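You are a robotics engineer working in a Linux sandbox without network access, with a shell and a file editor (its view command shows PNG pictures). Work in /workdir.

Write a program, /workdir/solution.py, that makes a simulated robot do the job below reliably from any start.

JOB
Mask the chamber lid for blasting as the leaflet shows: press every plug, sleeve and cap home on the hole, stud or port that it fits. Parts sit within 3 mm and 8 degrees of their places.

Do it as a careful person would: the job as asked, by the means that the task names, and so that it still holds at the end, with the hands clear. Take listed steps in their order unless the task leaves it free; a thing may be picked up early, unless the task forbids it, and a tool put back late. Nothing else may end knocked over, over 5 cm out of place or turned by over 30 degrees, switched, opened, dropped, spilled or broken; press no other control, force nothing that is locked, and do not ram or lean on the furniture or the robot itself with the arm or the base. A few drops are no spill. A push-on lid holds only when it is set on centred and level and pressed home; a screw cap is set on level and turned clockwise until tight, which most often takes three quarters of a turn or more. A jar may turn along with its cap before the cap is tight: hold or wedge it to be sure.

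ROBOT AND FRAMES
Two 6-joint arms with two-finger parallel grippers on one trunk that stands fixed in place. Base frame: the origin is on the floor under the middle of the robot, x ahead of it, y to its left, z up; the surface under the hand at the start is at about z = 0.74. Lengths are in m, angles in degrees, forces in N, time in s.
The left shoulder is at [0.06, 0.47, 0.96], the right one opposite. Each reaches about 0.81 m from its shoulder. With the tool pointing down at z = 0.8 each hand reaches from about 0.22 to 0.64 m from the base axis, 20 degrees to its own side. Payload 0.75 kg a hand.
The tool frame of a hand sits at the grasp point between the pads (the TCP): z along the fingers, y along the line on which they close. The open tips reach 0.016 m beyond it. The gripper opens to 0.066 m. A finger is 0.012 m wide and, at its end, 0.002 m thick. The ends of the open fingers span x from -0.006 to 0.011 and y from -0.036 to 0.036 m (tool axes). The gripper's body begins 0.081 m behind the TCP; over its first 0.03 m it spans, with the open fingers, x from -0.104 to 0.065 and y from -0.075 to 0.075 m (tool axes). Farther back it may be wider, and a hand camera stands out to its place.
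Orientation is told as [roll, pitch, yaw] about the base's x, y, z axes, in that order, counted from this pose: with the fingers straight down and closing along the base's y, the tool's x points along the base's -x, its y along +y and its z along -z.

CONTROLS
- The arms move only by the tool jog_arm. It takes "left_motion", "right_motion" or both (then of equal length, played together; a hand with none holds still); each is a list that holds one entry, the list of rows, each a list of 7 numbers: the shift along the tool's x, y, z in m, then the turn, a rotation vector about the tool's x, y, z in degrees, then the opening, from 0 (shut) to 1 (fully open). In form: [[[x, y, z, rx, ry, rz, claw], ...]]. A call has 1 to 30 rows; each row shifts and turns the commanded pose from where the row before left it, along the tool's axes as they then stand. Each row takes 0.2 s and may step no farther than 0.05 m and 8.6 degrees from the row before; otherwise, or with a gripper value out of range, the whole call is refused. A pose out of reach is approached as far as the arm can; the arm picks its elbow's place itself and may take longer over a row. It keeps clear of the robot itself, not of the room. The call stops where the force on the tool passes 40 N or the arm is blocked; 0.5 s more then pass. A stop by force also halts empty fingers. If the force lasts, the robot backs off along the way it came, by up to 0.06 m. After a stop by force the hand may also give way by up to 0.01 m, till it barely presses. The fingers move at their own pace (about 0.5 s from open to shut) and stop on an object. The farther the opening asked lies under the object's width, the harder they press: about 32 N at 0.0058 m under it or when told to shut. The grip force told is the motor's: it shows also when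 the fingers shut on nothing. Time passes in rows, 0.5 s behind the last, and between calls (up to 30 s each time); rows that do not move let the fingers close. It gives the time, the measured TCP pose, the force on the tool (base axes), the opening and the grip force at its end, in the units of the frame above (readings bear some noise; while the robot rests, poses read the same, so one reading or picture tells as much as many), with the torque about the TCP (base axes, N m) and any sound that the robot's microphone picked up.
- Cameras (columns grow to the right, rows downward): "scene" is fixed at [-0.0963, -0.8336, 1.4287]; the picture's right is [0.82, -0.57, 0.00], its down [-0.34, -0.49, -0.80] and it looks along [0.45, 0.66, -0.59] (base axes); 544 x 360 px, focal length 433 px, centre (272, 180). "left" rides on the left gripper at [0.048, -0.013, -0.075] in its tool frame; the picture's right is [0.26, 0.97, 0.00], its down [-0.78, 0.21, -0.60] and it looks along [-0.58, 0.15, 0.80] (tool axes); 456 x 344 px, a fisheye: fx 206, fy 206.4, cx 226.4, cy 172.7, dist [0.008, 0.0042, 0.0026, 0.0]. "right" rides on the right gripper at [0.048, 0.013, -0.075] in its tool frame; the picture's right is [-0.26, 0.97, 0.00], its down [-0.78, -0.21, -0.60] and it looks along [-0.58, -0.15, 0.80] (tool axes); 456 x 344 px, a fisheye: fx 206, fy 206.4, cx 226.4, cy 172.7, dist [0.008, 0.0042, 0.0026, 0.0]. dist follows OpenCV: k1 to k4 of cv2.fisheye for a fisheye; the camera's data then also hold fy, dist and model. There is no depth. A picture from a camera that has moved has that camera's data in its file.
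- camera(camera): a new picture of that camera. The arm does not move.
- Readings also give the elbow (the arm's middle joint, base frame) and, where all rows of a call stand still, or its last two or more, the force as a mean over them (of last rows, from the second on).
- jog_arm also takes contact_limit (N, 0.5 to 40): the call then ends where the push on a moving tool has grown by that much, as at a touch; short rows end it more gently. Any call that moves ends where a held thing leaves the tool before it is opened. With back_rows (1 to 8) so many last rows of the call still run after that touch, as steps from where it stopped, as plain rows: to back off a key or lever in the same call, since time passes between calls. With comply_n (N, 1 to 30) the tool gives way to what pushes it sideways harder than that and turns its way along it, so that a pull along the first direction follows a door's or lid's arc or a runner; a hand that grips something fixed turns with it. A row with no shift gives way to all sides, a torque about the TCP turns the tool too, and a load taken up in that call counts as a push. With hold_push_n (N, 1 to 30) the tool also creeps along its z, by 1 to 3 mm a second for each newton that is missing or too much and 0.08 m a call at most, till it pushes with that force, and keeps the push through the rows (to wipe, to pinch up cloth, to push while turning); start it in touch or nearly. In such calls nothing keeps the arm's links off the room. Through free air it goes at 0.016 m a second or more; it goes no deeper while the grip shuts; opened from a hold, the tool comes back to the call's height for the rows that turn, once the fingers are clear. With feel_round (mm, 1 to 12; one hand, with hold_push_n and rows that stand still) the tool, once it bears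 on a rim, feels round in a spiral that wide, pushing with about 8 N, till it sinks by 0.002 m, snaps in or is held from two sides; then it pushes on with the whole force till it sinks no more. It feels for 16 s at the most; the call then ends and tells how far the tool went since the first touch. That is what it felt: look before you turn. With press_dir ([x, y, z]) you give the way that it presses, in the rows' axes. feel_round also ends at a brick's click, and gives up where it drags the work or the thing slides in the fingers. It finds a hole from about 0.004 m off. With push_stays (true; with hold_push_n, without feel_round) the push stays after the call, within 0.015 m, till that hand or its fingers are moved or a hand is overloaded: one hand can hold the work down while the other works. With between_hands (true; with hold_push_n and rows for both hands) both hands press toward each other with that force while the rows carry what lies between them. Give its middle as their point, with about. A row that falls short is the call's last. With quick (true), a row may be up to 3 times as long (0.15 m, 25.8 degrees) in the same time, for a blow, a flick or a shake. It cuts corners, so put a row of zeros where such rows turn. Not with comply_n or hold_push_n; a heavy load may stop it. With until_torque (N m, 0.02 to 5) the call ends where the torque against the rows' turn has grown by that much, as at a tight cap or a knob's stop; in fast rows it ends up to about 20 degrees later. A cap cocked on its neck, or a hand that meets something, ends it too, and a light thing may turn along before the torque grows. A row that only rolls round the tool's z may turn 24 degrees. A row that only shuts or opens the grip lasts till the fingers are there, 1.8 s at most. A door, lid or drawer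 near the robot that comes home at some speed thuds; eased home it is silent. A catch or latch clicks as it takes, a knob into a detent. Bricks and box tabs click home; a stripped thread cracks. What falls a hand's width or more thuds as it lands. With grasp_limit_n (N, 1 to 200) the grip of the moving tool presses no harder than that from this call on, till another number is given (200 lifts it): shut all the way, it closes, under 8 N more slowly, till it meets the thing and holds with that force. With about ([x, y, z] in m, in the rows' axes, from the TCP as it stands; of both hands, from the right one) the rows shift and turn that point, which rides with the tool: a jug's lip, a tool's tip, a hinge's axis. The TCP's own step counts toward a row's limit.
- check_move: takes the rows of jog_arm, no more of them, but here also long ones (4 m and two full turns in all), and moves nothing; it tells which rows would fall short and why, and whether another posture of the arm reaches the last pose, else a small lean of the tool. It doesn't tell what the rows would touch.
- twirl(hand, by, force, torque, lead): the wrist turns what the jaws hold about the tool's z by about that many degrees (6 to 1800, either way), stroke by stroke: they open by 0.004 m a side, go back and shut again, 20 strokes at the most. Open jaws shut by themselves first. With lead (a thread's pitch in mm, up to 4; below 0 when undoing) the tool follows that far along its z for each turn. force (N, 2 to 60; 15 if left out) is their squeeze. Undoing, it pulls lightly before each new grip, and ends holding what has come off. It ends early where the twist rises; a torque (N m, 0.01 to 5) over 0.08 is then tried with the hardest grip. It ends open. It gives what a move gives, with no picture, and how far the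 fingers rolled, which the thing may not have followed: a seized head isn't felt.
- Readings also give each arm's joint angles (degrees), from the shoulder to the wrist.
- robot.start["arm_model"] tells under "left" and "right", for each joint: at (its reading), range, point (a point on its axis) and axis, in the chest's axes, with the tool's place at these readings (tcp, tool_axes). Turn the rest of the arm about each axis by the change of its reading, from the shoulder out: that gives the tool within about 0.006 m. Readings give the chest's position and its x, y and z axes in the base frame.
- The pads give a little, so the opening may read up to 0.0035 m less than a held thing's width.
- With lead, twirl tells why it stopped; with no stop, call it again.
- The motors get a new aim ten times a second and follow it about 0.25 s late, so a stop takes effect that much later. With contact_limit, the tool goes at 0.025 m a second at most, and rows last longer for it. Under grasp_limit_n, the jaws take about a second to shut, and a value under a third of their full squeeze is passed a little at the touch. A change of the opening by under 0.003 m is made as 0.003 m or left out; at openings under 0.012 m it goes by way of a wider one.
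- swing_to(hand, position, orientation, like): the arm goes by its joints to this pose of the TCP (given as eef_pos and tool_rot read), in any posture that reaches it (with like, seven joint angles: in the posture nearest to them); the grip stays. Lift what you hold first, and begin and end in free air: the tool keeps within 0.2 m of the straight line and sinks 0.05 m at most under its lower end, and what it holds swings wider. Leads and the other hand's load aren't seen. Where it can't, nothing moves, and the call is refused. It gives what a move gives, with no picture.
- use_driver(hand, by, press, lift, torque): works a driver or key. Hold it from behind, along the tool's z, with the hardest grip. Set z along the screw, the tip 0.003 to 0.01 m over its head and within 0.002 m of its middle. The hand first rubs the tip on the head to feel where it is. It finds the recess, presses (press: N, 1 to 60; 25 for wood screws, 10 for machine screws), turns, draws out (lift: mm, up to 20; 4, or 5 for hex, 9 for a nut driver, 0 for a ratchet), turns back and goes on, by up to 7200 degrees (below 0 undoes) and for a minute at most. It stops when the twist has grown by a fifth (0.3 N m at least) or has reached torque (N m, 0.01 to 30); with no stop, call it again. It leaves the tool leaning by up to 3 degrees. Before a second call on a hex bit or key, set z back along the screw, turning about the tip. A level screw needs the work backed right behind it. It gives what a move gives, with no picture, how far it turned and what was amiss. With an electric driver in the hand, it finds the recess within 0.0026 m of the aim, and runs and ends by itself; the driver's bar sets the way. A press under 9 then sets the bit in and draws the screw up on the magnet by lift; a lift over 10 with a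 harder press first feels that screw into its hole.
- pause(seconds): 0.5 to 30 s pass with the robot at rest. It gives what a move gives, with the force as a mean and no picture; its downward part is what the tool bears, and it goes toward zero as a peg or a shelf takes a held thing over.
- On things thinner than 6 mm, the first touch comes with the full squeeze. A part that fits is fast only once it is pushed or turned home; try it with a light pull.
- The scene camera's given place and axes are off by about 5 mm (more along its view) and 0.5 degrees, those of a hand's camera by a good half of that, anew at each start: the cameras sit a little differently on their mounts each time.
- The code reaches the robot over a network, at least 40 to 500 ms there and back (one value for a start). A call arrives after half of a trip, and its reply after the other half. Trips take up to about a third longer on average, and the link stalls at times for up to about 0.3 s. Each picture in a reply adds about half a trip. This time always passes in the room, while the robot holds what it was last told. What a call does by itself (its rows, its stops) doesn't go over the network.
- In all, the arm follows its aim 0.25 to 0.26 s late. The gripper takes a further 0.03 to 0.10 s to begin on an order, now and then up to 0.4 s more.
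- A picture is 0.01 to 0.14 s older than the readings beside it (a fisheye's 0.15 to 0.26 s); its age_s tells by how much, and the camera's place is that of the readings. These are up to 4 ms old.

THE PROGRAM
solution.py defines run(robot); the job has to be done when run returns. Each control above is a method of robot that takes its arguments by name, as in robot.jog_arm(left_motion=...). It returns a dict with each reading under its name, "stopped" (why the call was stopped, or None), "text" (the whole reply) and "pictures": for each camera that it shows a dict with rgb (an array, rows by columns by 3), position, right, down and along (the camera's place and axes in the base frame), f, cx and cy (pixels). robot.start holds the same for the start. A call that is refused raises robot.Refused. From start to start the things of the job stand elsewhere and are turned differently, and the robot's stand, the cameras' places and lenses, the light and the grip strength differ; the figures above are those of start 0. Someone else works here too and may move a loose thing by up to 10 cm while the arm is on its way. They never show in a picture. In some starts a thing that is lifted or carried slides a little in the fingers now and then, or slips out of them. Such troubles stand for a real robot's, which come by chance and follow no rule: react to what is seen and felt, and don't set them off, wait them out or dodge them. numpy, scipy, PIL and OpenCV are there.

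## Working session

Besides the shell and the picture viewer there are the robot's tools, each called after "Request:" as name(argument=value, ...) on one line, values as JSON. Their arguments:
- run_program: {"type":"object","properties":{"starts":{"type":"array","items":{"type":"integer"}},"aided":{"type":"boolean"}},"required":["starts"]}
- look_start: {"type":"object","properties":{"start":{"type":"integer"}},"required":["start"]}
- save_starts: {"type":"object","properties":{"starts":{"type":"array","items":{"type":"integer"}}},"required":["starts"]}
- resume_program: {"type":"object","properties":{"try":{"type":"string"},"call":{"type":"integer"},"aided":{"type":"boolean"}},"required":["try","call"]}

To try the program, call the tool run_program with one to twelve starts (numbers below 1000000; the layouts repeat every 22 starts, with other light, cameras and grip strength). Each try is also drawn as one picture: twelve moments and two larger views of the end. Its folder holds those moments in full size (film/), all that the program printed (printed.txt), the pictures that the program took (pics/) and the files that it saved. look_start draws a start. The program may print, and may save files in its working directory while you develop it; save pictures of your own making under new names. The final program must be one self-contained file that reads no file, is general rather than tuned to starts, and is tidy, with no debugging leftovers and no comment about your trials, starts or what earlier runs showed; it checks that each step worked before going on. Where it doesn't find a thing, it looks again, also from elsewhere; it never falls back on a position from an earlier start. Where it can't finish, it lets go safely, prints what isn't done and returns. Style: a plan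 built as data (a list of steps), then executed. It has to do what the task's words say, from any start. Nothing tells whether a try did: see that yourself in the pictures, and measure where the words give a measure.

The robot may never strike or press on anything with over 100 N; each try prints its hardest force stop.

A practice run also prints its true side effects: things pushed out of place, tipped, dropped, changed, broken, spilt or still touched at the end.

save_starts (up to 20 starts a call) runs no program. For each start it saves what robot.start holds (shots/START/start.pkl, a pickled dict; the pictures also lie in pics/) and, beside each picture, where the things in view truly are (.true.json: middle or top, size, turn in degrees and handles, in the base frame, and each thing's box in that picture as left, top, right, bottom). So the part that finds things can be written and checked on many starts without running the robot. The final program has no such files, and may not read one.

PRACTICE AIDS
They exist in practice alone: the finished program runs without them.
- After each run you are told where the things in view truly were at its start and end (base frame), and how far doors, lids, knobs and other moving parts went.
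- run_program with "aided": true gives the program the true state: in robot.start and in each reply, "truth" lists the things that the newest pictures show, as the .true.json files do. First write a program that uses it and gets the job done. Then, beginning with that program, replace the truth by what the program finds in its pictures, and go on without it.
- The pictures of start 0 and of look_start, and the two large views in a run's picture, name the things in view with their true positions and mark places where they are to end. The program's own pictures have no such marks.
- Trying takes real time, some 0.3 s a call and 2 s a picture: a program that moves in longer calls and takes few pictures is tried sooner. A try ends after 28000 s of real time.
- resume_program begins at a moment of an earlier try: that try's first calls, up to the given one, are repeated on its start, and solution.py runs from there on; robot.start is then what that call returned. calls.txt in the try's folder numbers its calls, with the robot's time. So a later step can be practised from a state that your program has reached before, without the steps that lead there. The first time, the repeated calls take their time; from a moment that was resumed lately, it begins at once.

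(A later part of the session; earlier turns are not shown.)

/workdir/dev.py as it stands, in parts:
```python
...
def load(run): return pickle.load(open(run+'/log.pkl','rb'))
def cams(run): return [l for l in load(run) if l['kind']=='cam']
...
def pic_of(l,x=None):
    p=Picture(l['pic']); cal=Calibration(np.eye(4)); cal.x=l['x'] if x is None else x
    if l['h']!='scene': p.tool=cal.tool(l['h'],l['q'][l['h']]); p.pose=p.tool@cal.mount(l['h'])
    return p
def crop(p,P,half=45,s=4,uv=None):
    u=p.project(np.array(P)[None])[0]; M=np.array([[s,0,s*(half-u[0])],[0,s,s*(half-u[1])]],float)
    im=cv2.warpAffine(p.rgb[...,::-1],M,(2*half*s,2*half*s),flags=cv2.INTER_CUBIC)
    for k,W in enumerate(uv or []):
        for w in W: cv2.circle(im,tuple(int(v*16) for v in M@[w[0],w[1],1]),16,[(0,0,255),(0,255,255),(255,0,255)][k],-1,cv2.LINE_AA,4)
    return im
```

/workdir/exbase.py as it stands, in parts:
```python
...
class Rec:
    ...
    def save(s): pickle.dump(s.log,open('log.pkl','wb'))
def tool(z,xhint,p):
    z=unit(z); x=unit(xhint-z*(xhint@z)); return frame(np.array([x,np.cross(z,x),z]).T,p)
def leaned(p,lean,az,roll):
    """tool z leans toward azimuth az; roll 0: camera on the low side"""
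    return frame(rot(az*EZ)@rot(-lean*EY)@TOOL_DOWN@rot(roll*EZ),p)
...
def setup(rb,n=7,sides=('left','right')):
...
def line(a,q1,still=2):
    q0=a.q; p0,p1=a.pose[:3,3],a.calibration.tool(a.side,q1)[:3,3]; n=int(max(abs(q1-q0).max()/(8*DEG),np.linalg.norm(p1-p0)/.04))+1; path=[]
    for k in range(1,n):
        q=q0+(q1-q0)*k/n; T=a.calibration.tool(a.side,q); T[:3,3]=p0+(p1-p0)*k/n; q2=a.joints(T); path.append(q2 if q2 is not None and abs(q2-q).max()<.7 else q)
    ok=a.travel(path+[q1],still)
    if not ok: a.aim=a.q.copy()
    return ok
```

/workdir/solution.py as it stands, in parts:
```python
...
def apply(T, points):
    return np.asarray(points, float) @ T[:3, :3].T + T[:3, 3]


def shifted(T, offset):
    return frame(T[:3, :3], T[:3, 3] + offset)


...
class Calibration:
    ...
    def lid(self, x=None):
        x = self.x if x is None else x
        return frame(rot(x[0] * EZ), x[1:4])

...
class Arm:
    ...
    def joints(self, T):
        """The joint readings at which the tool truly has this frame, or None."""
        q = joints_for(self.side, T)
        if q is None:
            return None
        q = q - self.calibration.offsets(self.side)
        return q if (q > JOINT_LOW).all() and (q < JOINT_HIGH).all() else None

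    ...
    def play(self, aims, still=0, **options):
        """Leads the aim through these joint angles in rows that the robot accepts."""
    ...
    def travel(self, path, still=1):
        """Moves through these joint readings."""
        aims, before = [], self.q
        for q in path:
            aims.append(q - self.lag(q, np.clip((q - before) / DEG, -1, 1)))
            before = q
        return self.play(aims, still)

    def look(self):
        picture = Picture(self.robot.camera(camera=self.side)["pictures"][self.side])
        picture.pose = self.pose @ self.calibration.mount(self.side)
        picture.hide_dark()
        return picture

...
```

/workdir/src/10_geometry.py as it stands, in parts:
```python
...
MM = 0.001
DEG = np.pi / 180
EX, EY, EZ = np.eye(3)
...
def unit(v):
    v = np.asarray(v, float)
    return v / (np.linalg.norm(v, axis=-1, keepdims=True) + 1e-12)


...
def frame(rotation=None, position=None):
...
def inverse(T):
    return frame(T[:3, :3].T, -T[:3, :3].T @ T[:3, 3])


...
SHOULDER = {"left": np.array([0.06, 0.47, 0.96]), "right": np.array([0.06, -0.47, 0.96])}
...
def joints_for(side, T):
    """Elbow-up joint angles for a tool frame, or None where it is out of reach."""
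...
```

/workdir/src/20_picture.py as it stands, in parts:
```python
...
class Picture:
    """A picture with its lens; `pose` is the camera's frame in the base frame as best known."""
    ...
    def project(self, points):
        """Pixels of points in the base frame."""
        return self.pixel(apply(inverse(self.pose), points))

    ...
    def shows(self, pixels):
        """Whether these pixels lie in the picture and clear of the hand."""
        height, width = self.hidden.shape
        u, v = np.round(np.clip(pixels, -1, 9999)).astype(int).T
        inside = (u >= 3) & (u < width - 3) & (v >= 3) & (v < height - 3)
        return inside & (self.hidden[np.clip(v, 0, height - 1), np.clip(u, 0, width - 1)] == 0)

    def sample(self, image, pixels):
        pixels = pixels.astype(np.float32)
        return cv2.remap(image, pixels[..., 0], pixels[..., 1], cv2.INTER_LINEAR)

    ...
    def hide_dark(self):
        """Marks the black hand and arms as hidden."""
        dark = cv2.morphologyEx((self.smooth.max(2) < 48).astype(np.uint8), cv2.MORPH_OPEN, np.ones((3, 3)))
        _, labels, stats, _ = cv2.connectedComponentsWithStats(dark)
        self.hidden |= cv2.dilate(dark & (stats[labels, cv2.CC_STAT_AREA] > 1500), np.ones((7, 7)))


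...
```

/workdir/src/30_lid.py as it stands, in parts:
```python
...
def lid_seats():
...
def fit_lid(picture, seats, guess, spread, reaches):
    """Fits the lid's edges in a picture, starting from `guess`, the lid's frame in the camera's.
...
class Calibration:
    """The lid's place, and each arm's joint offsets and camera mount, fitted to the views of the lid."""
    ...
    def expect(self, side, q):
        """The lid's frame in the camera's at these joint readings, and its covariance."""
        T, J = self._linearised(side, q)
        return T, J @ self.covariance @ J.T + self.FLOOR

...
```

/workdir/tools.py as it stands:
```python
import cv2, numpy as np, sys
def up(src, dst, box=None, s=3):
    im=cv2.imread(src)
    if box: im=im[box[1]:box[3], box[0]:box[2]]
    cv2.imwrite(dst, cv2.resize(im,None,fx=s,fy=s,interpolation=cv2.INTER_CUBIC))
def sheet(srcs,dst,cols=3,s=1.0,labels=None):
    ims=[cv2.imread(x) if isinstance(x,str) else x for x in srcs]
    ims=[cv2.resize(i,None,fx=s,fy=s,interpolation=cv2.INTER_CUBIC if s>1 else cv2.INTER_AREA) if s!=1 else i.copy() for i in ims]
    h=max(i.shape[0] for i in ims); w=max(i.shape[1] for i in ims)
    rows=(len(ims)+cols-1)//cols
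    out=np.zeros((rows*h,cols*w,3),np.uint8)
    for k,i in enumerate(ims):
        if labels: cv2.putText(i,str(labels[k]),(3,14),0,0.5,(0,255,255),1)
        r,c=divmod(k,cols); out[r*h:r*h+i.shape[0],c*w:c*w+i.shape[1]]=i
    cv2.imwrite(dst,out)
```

View /workdir/tmp/a.png

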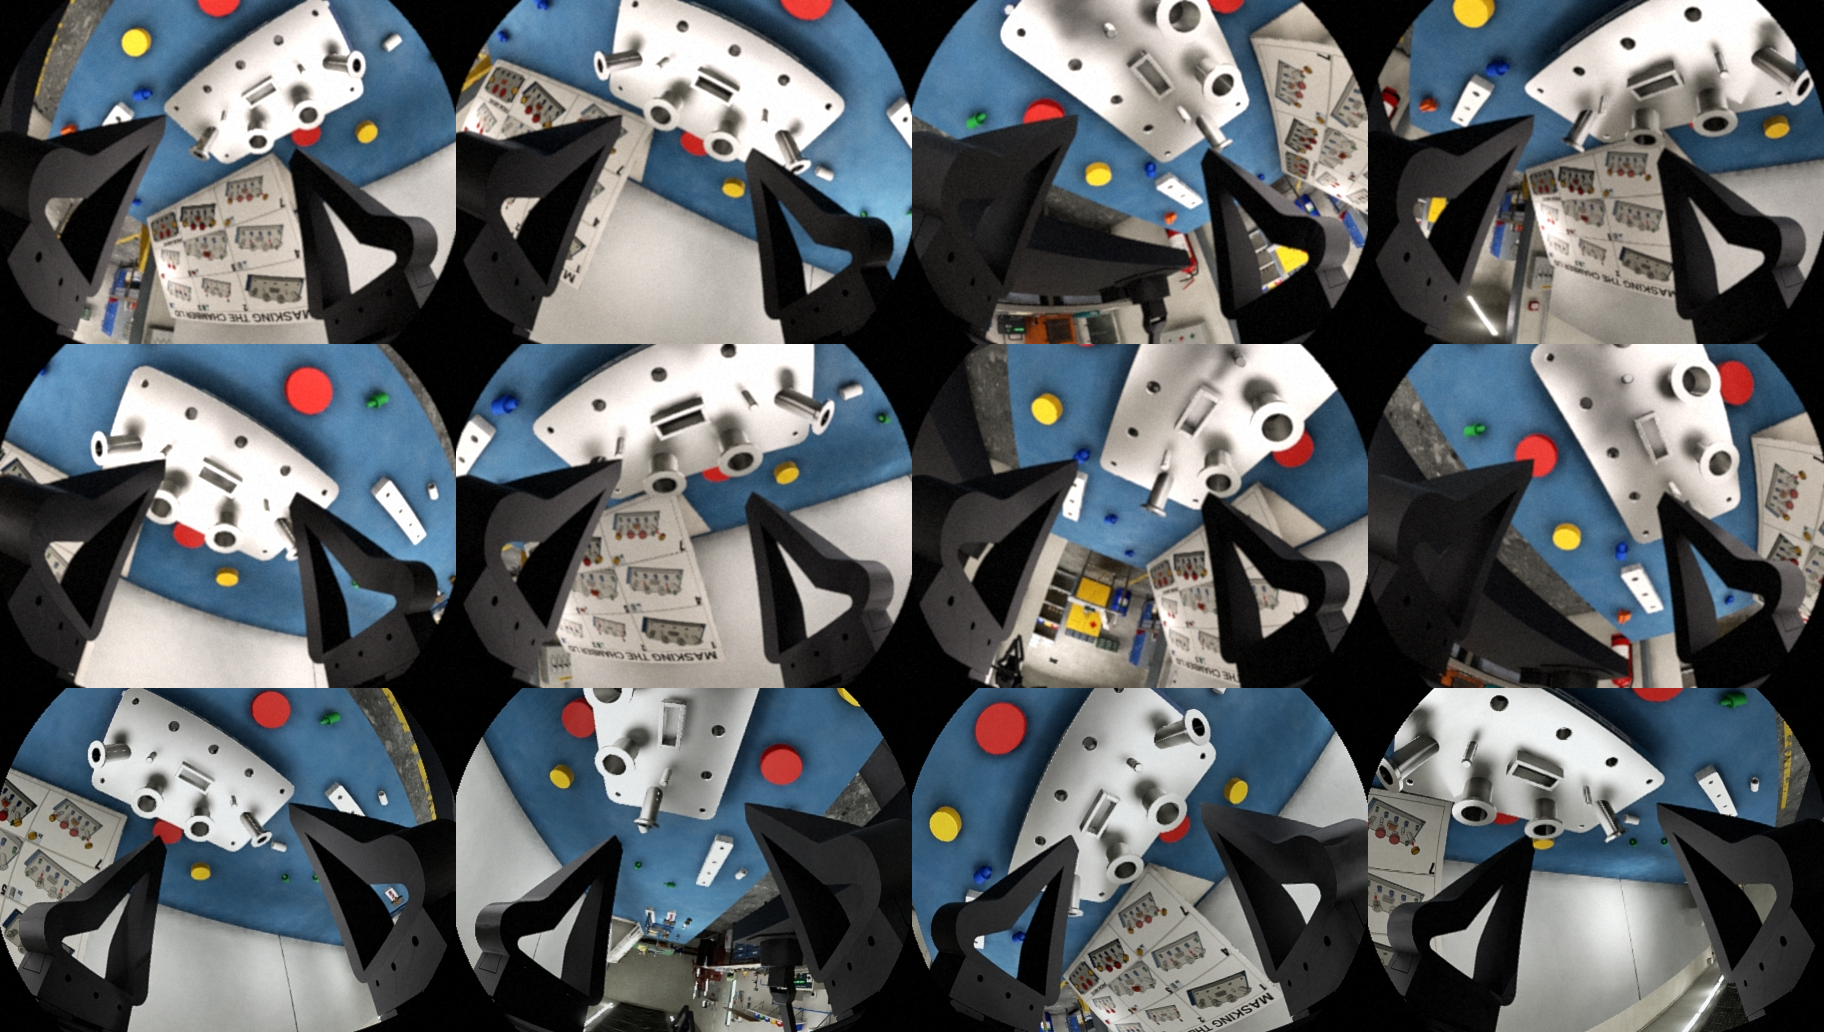

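```bash
cd /workdir; cat > t4.py <<'E'
from dev import *
exec(open('exbase.py').read())
def J(h,T):
    q=joints_for(h,T); return None if q is None else (q/DEG).round(0)
for p in [(.41,.10,.90),(.45,0,.86),(.50,-.05,.84),(.55,0,.84),(.55,-.1,.84),(.5,-.15,.84)]:
  for ln in (50,60,70):
    p=np.array(p); d=p-SHOULDER['right']; az=np.arctan2(d[1],d[0]); print(p,ln,J('right',leaned(p,ln*DEG,az,0)))
for p in [(.4,.0,1.0),(.4,0,1.03),(.4,-.05,1.0),(.35,0,1.05),(.35,.05,1.05)]:
  for ln in (0,15,30):
    p=np.array(p); d=p-SHOULDER['left']; az=np.arctan2(d[1],d[0]); print(p,ln,J('left',leaned(p,ln*DEG,az,0)))
E
python t4.py; python - <<'E'
import json,glob
for s in (14,):
    T={}
    for f in glob.glob(f'/workdir/shots/{s}/pics/*.true.json'):
        for t in json.load(open(f))['things']: T[(t['name'],tuple(t['centre']))]=t
    for k,t in sorted(T.items()): print(k,t['yaw'],t.get('tilt'))
E
```

```text
[0.41 0.1  0.9 ] 50 [58. 41. 73.  0. 16. -0.]
[0.41 0.1  0.9 ] 60 [  58.   40.   81. -180.    1. -180.]
[0.41 0.1  0.9 ] 70 [  58.   41.   86.  180.   17. -180.]
[0.45 0.   0.86] 50 [50. 35. 93.  0.  2.  0.]
[0.45 0.   0.86] 60 [  50.   36.   99.  180.   14. -180.]
[0.45 0.   0.86] 70 [  50.   38.  102. -180.   30.  180.]
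[ 0.5  -0.05  0.84] 50 [  44.   37.   94. -180.    1. -180.]
[ 0.5  -0.05  0.84] 60 [  44.   38.   99.  180.   17. -180.]
[ 0.5  -0.05  0.84] 70 [  44.   41.  102.  180.   33. -180.]
[0.55 0.   0.84] 50 [44. 48. 71.  0. 11. -0.]
[0.55 0.   0.84] 60 [  44.   48.   78. -180.    6. -180.]
[0.55 0.   0.84] 70 [  44.   50.   82.  180.   22. -180.]
[ 0.55 -0.1   0.84] 50 [37. 38. 92.  0.  0.  0.]
[ 0.55 -0.1   0.84] 60 [  37.   39.   98. -180.   16.  180.]
[ 0.55 -0.1   0.84] 70 [ 37.  41. 101. 180.  32. 180.]
[ 0.5  -0.15  0.84] 50 [  36.   28.  111. -180.    9.  180.]
[ 0.5  -0.15  0.84] 60 [  36.   30.  116. -180.   26.  180.]
[ 0.5  -0.15  0.84] 70 [  36.   34.  118. -180.   43.  180.]
[0.4 0.  1. ] 0 None
[0.4 0.  1. ] 15 [-54.  38.  46.  -0.  81.   0.]
[0.4 0.  1. ] 30 [-54.  25.  71.   0.  54.  -0.]
[0.4  0.   1.03] 0 None
[0.4  0.   1.03] 15 [-54.  39.  37.  -0.  88.  -0.]
[0.4  0.   1.03] 30 [-54.  25.  66.   0.  59.  -0.]
[ 0.4  -0.05  1.  ] 0 None
[ 0.4  -0.05  1.  ] 15 None
[ 0.4  -0.05  1.  ] 30 [-57.  35.  54.  -0.  60.   0.]
[0.35 0.   1.05] 0 None
[0.35 0.   1.05] 15 [-58.  31.  48.   0.  86.  -0.]
[0.35 0.   1.05] 30 [-58.  19.  72.  -0.  60.   0.]
[0.35 0.05 1.05] 0 [-55.  35.  40.   0. 105.  -0.]
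[0.35 0.05 1.05] 15 [-55.  20.  66.   0.  79.   0.]
[0.35 0.05 1.05] 30 [-55.  10.  84.   0.  56.  -0.]
('large masking plug', (0.345, -0.132, 0.749)) -119.0 96
('large masking plug', (0.423, -0.268, 0.749)) -120.0 96
('large masking plug', (0.506, -0.405, 0.749)) -110.0 96
('leaflet', (0.664, -0.251, 0.873)) -88.0 0
('narrow port cap', (0.286, -0.077, 0.747)) -52.0 0
('narrow port cap', (0.609, 0.121, 0.747)) 65.0 0
('slot plug', (0.27, -0.325, 0.749)) 63.0 106
('small masking plug', (0.272, 0.107, 0.747)) 155.0 96
('small masking plug', (0.417, 0.427, 0.747)) 110.0 95
('small masking plug', (0.496, 0.356, 0.747)) 71.0 96
('small masking plug', (0.535, 0.287, 0.747)) 132.0 95
('stud sleeve', (0.274, 0.296, 0.747)) -97.0 90
('stud sleeve', (0.479, 0.206, 0.747)) 103.0 90
('wide port cap', (0.319, 0.039, 0.747)) -40.0 0
('wide port cap', (0.55, 0.025, 0.747)) -131.0 0
```

```bash
cd /workdir; cat > ex4.py <<'E'
def main(rb):
    A,cal,seats,park=setup(rb,8)
    R,Lf=A['right'],A['left']
    W=cal.lid()
    def orbit(h,tag,p,hgt,V):
        a=A[h]; rb.tag=tag; d=p-SHOULDER[h]; az=np.arctan2(d[1],d[0])
        line(a,a.joints(leaned(p+[0,0,.13],10*DEG,az,0)))
        for lean,daz,roll in V:
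            T=leaned(p+[0,0,hgt],lean*DEG,az+daz*DEG,roll*DEG); T=shifted(T,-.03*T[:3,0]*[1,1,0])
            q=a.joints(T)
            if q is None: continue
            line(a,q); a.look()
        line(a,a.joints(leaned(p+[0,0,.13],10*DEG,az,0)))
    V=[(0,0,r) for r in (-150,-100,-50,0,50,100,150)]+[(30,s,0) for s in (-70,0,70)]
    orbit('left','studL',apply(W,[-.007,.05,0]),.07,V)
    orbit('left','barL',apply(W,[-.09,.29,-.036]),.07,V)
    Lf.travel([park['left']])
    orbit('right','studR',apply(W,[-.007,-.05,0]),.07,V)
    orbit('right','barR',apply(W,[-.09,-.27,-.036]),.07,V)
    rb.tag='hand'
    p=np.array([.46,.01,.86]); d=p-SHOULDER['right']; az=np.arctan2(d[1],d[0])
    q0=R.joints(leaned(p,33*DEG,az,0)); line(R,q0)
    for k,(pp,ln) in enumerate([((.32,.07,.97),42),((.31,.075,.95),48)]):
        Lf.travel([Lf.joints(leaned(np.array(pp),ln*DEG,-50*DEG,0))],2)
        for roll in range(-165,166,15 if k==0 else 30):
            q=q0.copy(); q[5]=roll*DEG*(1-2*k)
            R.claw=1.0 if k==0 else .25
            R.travel([q],2); Lf.look()
    Lf.travel([park['left']]); R.travel([park['right']])
    rb.tag='fingers'
    for h in A:
        a=A[h]; p=np.array([.38,.25*(1 if h=='left' else -1),.83]); line(a,a.joints(leaned(p,0,0,0)))
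        for c in (1,.75,.5,.3,.15,0):
            a.claw=c; a.play([],4); a.look()
E
cat src/*.py exbase.py ex4.py > solution.py
cat > t4.py <<'E'
from dev import *
exec(open('exbase.py').read())
def J(h,T):
    q=joints_for(h,T); return None if q is None else (q/DEG).round(0)
p=np.array([.46,.01,.86]); d=p-SHOULDER['right']; az=np.arctan2(d[1],d[0]);print(J('right',leaned(p,33*DEG,az,0)))
for pp,ln in [((.32,.07,.97),42),((.31,.075,.95),48)]: print(J('left',leaned(np.array(pp),ln*DEG,-50*DEG,0)))
E
python t4.py
```

```text
[50. 41. 73.  0. 33. -0.]
[-60.   4. 114.  17.  22. -23.]
[-61.   3. 122.  49.  11. -56.]
```

```bash
cd /workdir; sed -i 's/((.31,.075,.95),48)/((.32,.07,.96),42)/' ex4.py; cat src/*.py exbase.py ex4.py > solution.py
```

```text
(no output)
```

Request:
run_program(starts=[14])

```text
start 14: the program ran to its end; ended at 457 s after 224 calls; force stops 0; side effects: none; picture: runs/010_start14/film.png
truly, at the start (base frame, m): small masking plug middle [0.535, 0.287, 0.747], turned 132.0 degrees; small masking plug middle [0.496, 0.356, 0.747], turned 71.0 degrees; small masking plug middle [0.272, 0.107, 0.747], turned 155.0 degrees; small masking plug middle [0.417, 0.427, 0.747], turned 110.0 degrees; large masking plug middle [0.423, -0.268, 0.749], turned -120.0 degrees; large masking plug middle [0.506, -0.405, 0.749], turned -110.0 degrees; large masking plug middle [0.345, -0.132, 0.749], turned -119.0 degrees; stud sleeve middle [0.479, 0.206, 0.747], turned 103.0 degrees; stud sleeve middle [0.274, 0.296, 0.747], turned -97.0 degrees; slot plug middle [0.27, -0.325, 0.749], turned 63.0 degrees; wide port cap middle [0.319, 0.039, 0.747], turned -40.0 degrees; wide port cap middle [0.55, 0.025, 0.747], turned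 -131.0 degrees; narrow port cap middle [0.609, 0.121, 0.747], turned 65.0 degrees; narrow port cap middle [0.286, -0.077, 0.747], turned -52.0 degrees; leaflet middle [0.664, -0.251, 0.873], turned -88.0 degrees
truly, at the end (base frame, m): small masking plug middle [0.272, 0.107, 0.747], turned 155.0 degrees; small masking plug middle [0.417, 0.427, 0.747], turned 110.0 degrees; large masking plug middle [0.423, -0.268, 0.749], turned -120.0 degrees; large masking plug middle [0.506, -0.405, 0.749], turned -110.0 degrees; large masking plug middle [0.345, -0.132, 0.749], turned -119.0 degrees; stud sleeve middle [0.274, 0.296, 0.747], turned -97.0 degrees; slot plug middle [0.27, -0.325, 0.749], turned 63.0 degrees; wide port cap middle [0.319, 0.039, 0.747], turned -40.0 degrees; wide port cap middle [0.55, 0.025, 0.747], turned -131.0 degrees; narrow port cap middle [0.609, 0.121, 0.747], turned 65.0 degrees; narrow port cap middle [0.286, -0.077, 0.747], turned -52.0 degrees; leaflet middle [0.664, -0.251, 0.873], turned -88.0 degrees
left [ 0.33  0.07 -0.15 -1.27 -1.23  0.35] [-0.31 -0.15 -0.08 -1.72 -1.51  0.89]
right [-0.73  0.01 -0.12  1.09  0.02  4.39] [-0.12 -0.13  0.01  1.   -1.31  0.71]
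lid [-0.0036  0.4492  0.0085  0.7753]
```

```bash
cd /workdir; cat > t3.py <<'E'
from dev import *
L=cams('runs/010_start14')
from collections import Counter
print(Counter(l['tag'] for l in L))
g=lambda t:[pic_of(l,L[-1]['x']) for l in L if l['tag']==t]
sheet([p.rgb[...,::-1] for p in g('studL')[3:9:2]+g('barL')[3:9:5]+g('barR')[3:9:5]+g('hand')[0:24:6]+g('fingers')[4:5]],'tmp/a.png',4,1)
E
python t3.py
```

```text
Counter({'hand': 35, '': 16, 'fingers': 12, 'studL': 10, 'barL': 9, 'studR': 9, 'barR': 9})
```

View /workdir/tmp/a.png

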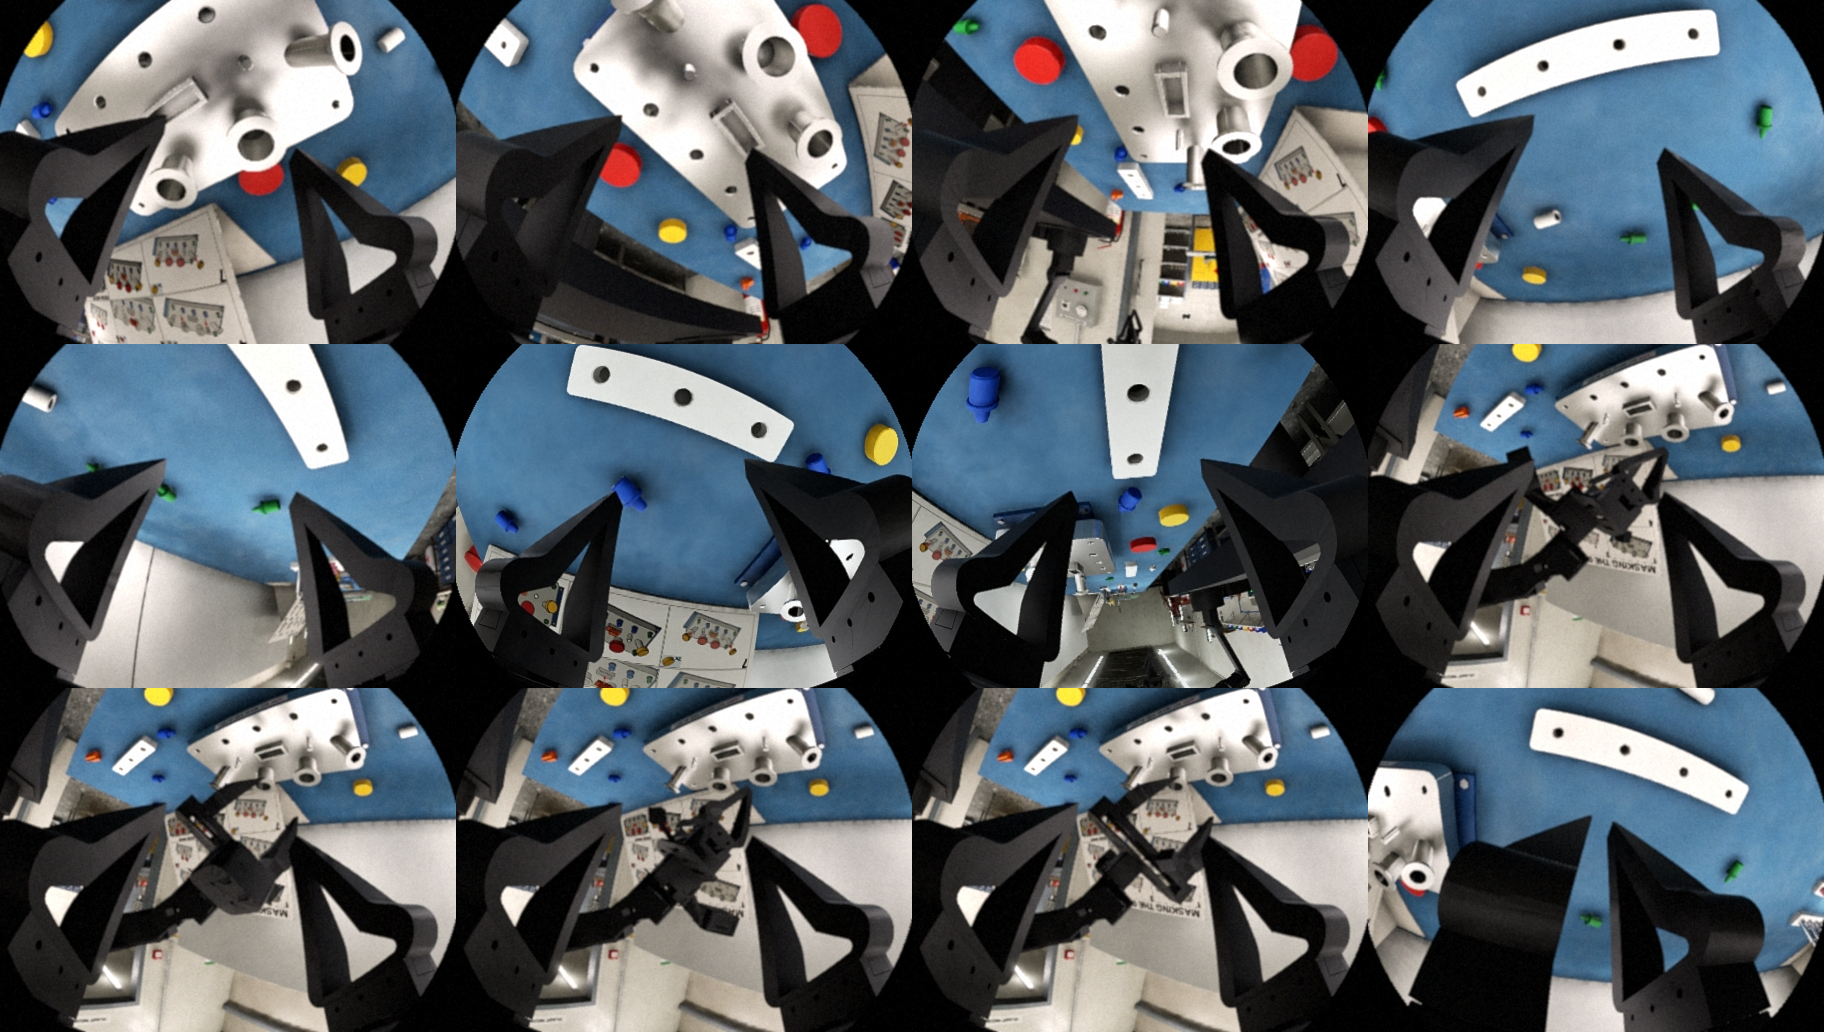

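```bash
cd /workdir; cat > t5.py <<'E'
from dev import *
L=cams('runs/010_start14'); X=L[-1]['x']; cal=Calibration(np.eye(4)); cal.x=X
H=[l for l in L if l['tag']=='hand']
ax=[np.arange(-.12,.09,.002),np.arange(-.11,.111,.002),np.arange(-.22,.03,.002)]
G=np.stack(np.meshgrid(*ax,indexing='ij'),-1)
out=[]
for HH in (H[:23],H[23:]):
    free=np.zeros(G.shape[:3],np.float32)
    for l in HH:
        p=pic_of(l,X); T=cal.tool('right',l['q']['right'])
        uv=p.project(apply(T,G.reshape(-1,3))).reshape(len(ax[0]),-1,2)
        b=p.sample(p.sharp.max(2),uv).reshape(free.shape)
        free+=b>85
    occ=free<1.5
    np.save('tmp/hull%d.npy'%len(HH),occ)
    for k,(a,name) in enumerate(((1,'x-z'),(0,'y-z'))):
        im=occ.sum(a).T.astype(np.float32); im=np.where(im>0,80+np.clip(im*4,0,175),0).astype(np.uint8)
        s=6; im=cv2.cvtColor(cv2.resize(im,None,fx=s,fy=s,interpolation=cv2.INTER_NEAREST),cv2.COLOR_GRAY2BGR); h=ax[k]
        for v in np.arange(-.2,.11,.02):
            u=int((v-h[0])/.002*s+s/2); cv2.line(im,(u,0),(u,999),(0,90,0) if abs(v)>1e-6 else (0,0,255)); cv2.putText(im,'%d'%round(v*1000),(u,12),0,.4,(0,255,255))
            u=int((v-ax[2][0])/.002*s+s/2); cv2.line(im,(0,u),(999,u),(0,90,0) if abs(v)>1e-6 else (0,0,255)); cv2.putText(im,'%d'%round(v*1000),(0,u),0,.4,(0,255,255))
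        out.append(im)
sheet([out[0],out[1],out[3]],'tmp/a.png',3)
E
python t5.py
```

```text
(no output)
```

View /workdir/tmp/a.png

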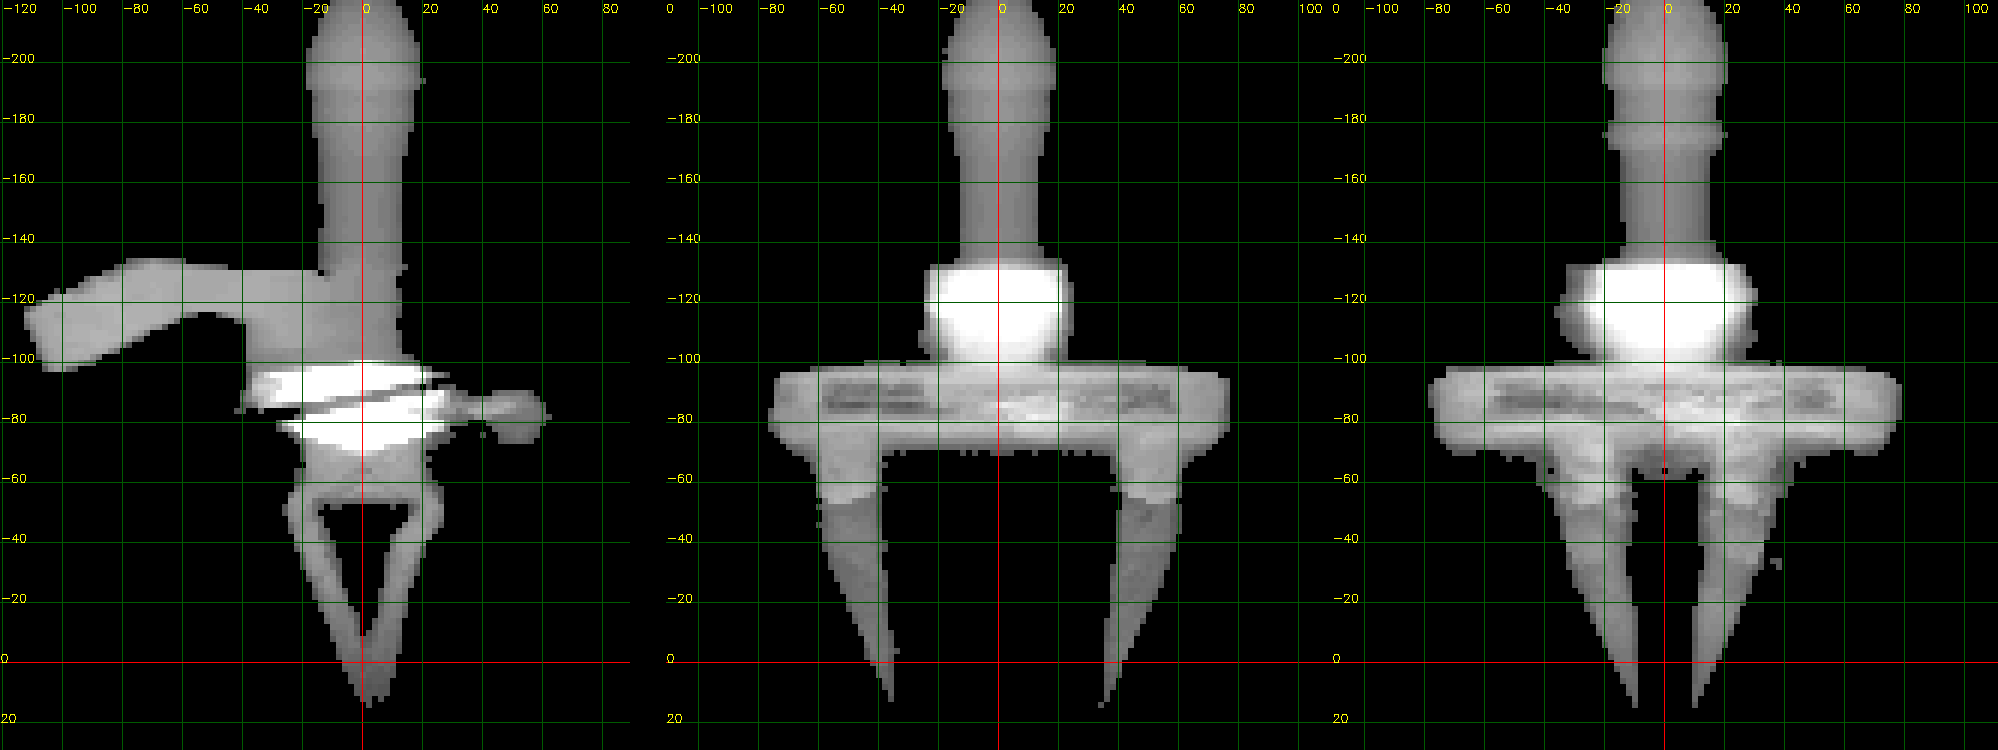

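```bash
cd /workdir
cat >> dev.py <<'E'
def rect(p,T,xs,ys,s=10,grid=5):
    """picture resampled on plane z=0 of T; xs, ys ranges in mm; columns=x, rows=y"""
    X,Y=np.meshgrid(np.arange(xs[0],xs[1],1/s),np.arange(ys[0],ys[1],1/s)); P=apply(T,np.stack([X,Y,0*X],-1)*MM)
    uv=p.project(P).astype(np.float32); im=cv2.remap(p.rgb[...,::-1],uv[...,0],uv[...,1],cv2.INTER_CUBIC); return im
def ruled(im,xs,ys,s=10,grid=5):
    im=im.copy(); o=im.copy()
    for v in range(-300,300,grid):
        if xs[0]<=v<xs[1]: u=int((v-xs[0])*s); cv2.line(o,(u,0),(u,9999),(0,200,0) if v else (0,0,255)); cv2.putText(im,str(v),(u+1,10),0,.35,(0,0,255));cv2.putText(o,str(v),(u+1,10),0,.35,(0,0,255))
        if ys[0]<=v<ys[1]: u=int((v-ys[0])*s); cv2.line(o,(0,u),(9999,u),(0,200,0) if v else (0,0,255)); cv2.putText(im,str(v),(0,u-1),0,.35,(0,0,255));cv2.putText(o,str(v),(0,u-1),0,.35,(0,0,255))
    return cv2.addWeighted(im,.55,o,.45,0)
E
cat > t5.py <<'E'
from dev import *
L=cams('runs/010_start14'); X=L[-1]['x']; cal=Calibration(np.eye(4)); cal.x=X
F=[l for l in L if l['tag']=='fingers']; out=[]
print([l['r'][l['h']+'_opening'] for l in F])
for l in (F[0],F[1],F[6],F[7]):
    p=pic_of(l,X); sg=1 if l['h']=='left' else -1; o=l['r'][l['h']+'_opening']/2
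    T=p.tool@frame(np.array([EX,unit([0,-sg*.075,1]),np.cross(EX,unit([0,-sg*.075,1]))]).T,[0,sg*(o+.0012),0])
    im=rect(p,T,(-20,25),(-40,25)); im=(255*(im/255)**.5).astype(np.uint8)
    out.append(ruled(im,(-20,25),(-40,25)))
sheet(out,'tmp/a.png',4)
E
python t5.py
```

```text
[0.0659, 0.05, 0.033, 0.0199, 0.0101, 0.0, 0.0659, 0.05, 0.033, 0.0199, 0.0101, 0.0]
```

View /workdir/tmp/a.png

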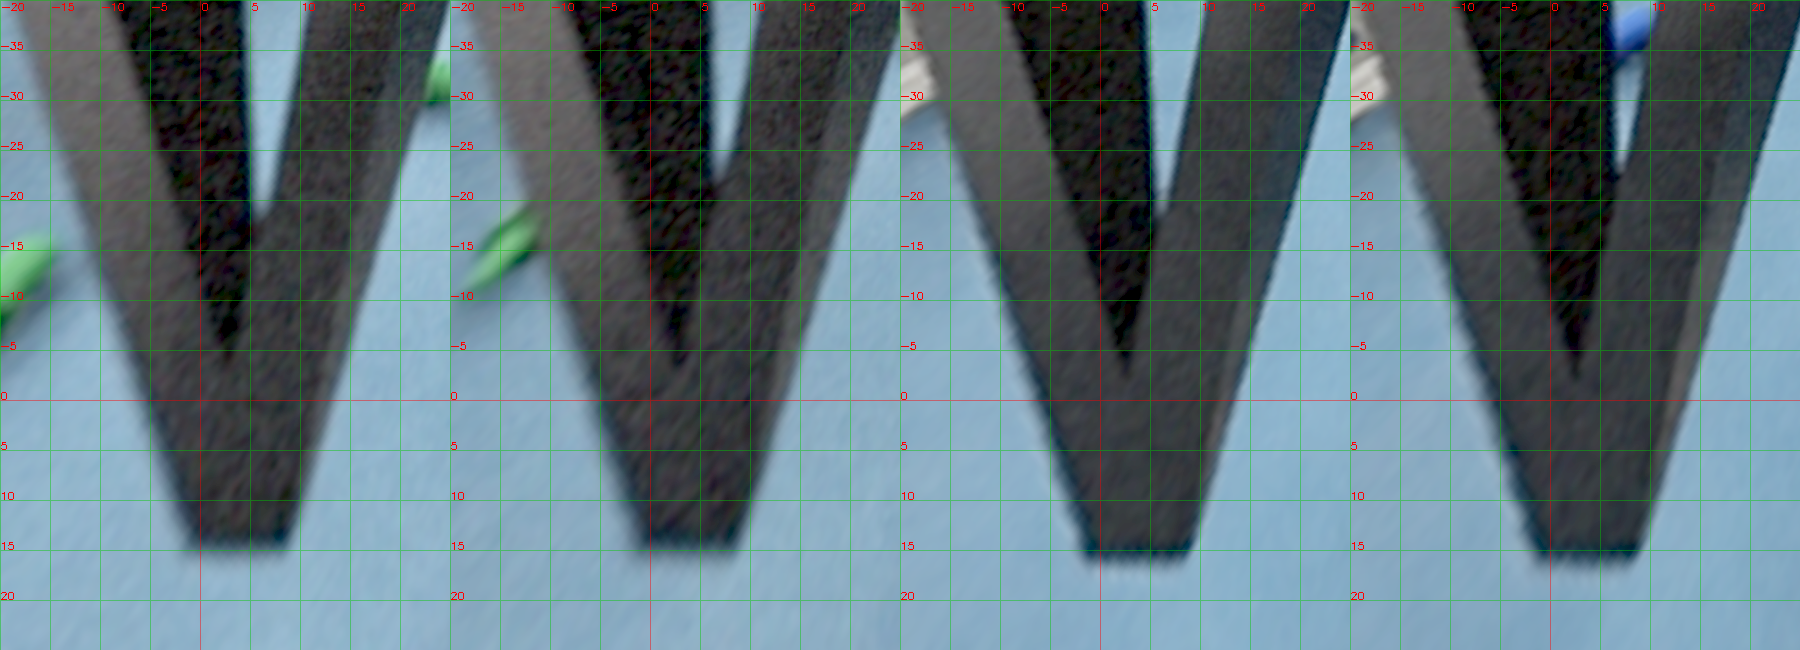

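```bash
cd /workdir
cat > t5.py <<'E'
from dev import *
L=cams('runs/010_start14'); X=L[-1]['x']; cal=Calibration(np.eye(4)); cal.x=X; W=cal.lid(); seats=lid_seats()
V=[]
for l in L:
    if l['tag'] in('studL','studR',''):
        p=pic_of(l,X); p.hide_dark(); T,S=cal.expect(l['h'],l['q'][l['h']]); T2,I,sh=fit_lid(p,seats,T,S*9,[3,2,2]); p.pose=W@inverse(T2); p.tag=l['tag']; V.append(p)
pickle.dump((V,W),open('tmp/lidviews.pkl','wb'))
out=[]
xs,ys=(-25,12),(-30,30)
for z in (4,6,8,10,12):
    acc=0;n=0
    for p in V:
        if not p.tag: continue
        T=W@frame(None,[0,0,z*MM]); 
        if not p.shows(p.project(apply(T,np.array([[-7,-20,0],[-7,20,0],[-7,0,0]])*MM))).all(): continue
        acc=acc+rect(p,T,xs,ys).astype(float); n+=1
    im=acc/n; im=np.clip((im-90)*1.7,0,255).astype(np.uint8); out.append(ruled(im,xs,ys))
print(n)
sheet(out,'tmp/a.png',5)
out=[]
for p in V:
    if p.tag:
        P=apply(W,[-.007,.057*(1 if p.tag=='studL' else -1),.008])
        out.append(crop(p,P,25,5))
sheet(out,'tmp/b.png',7)
E
python t5.py
```

```text
10
```

View /workdir/tmp/a.png

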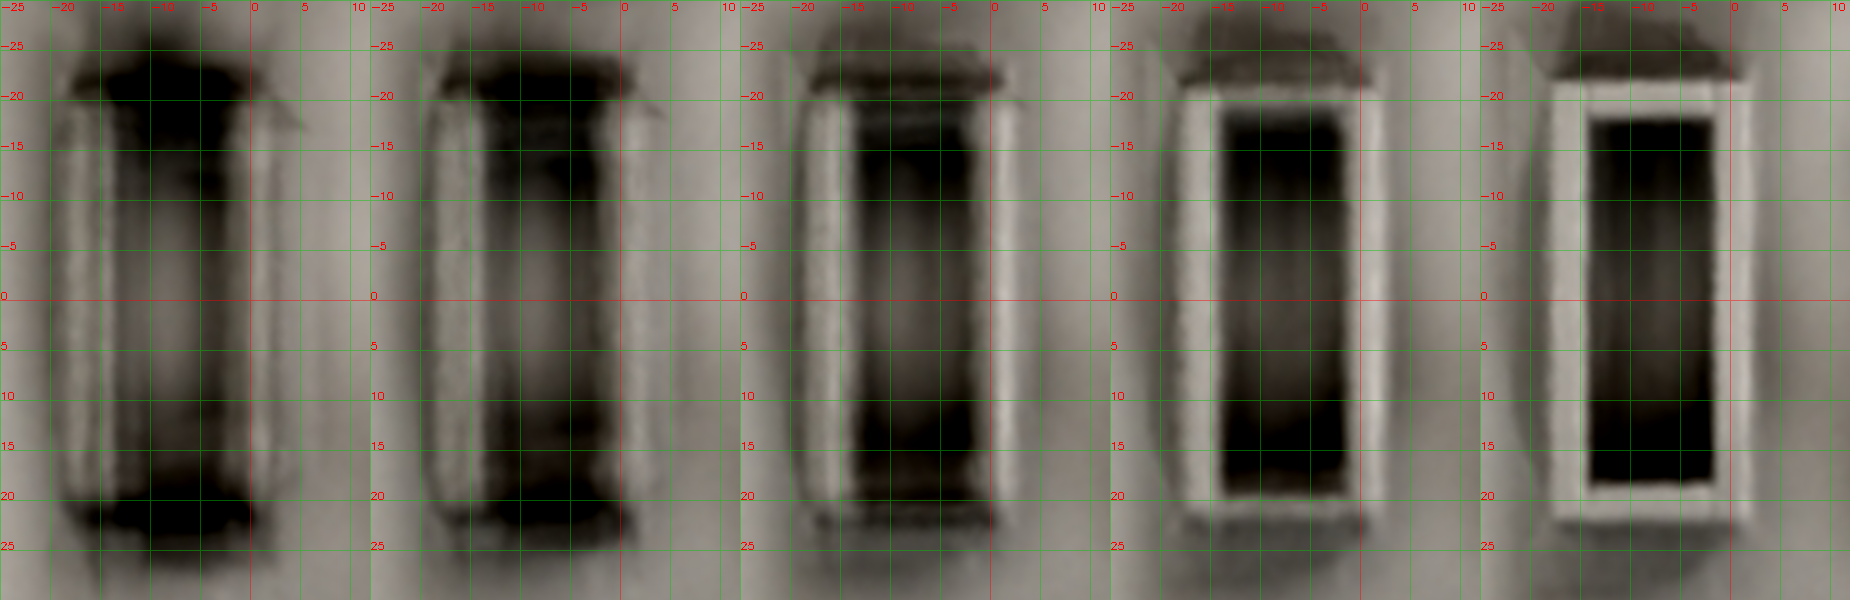

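View /workdir/tmp/b.png

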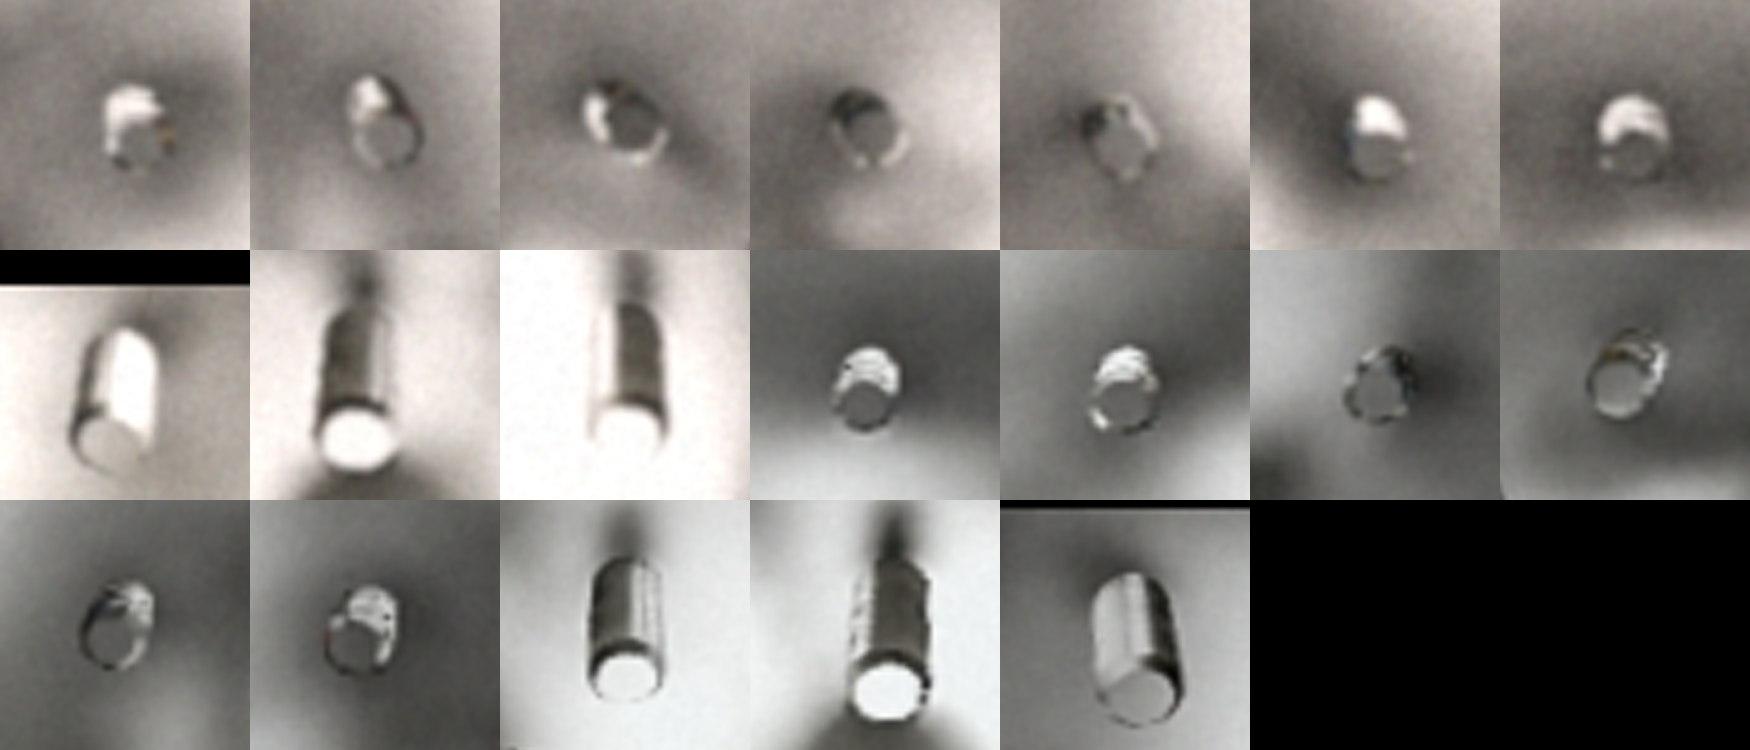

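```bash
cd /workdir; cat > t5.py <<'E'
from dev import *
V,W=pickle.load(open('tmp/lidviews.pkl','rb'))
out=[]
for sg,tag in ((1,'studL'),(-1,'studR')):
  xs,ys=(-18,2),(sg*57-10,sg*57+10)
  for z in (0,16,18,19,20,21,22,24):
    acc=0;n=0
    for p in V:
        if p.tag!=tag: continue
        T=W@frame(None,[0,0,z*MM]); 
        if not p.shows(p.project(apply(T,np.array([[-7,57*sg,0]])*MM))).all(): continue
        g=rect(p,T,xs,ys).astype(np.float32).mean(2); g=cv2.GaussianBlur(g,(0,0),1.5); m=np.hypot(*np.gradient(g)); acc=acc+m/np.percentile(m,98); n+=1
    im=np.clip(acc/n*300,0,255).astype(np.uint8); out.append(ruled(cv2.cvtColor(im,cv2.COLOR_GRAY2BGR),xs,ys,10,2))
L=cams('runs/010_start14'); X=L[-1]['x']
sheet(out,'tmp/a.png',8)
out=[]
for tag,c in (('barL',(-90,290)),('barR',(-90,-270))):
  P=[pic_of(l,X) for l in L if l['tag']==tag]
  for p in P: p.hide_dark()
  for z in (-28,-26,-24,-22,-20):
    xs,ys=(c[0]-25,c[0]+25),(c[1]-100,c[1]+100); T=W@frame(None,[0,0,z*MM]); acc=0;n=0
    for p in P:
        im=rect(p,T,xs,ys,4).astype(float); q=Picture.__new__(Picture); q.__dict__.update(p.__dict__); q.rgb=np.dstack([(1-p.hidden)*255]*3).astype(np.uint8); w=(rect(q,T,xs,ys,4)>250)*1.
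        acc=acc+im*w; n=n+w
    out.append(ruled((acc/(n+1e-9)).astype(np.uint8),xs,ys,4,10))
sheet(out,'tmp/b.png',10)
E
python t5.py
```

```text
(no output)
```

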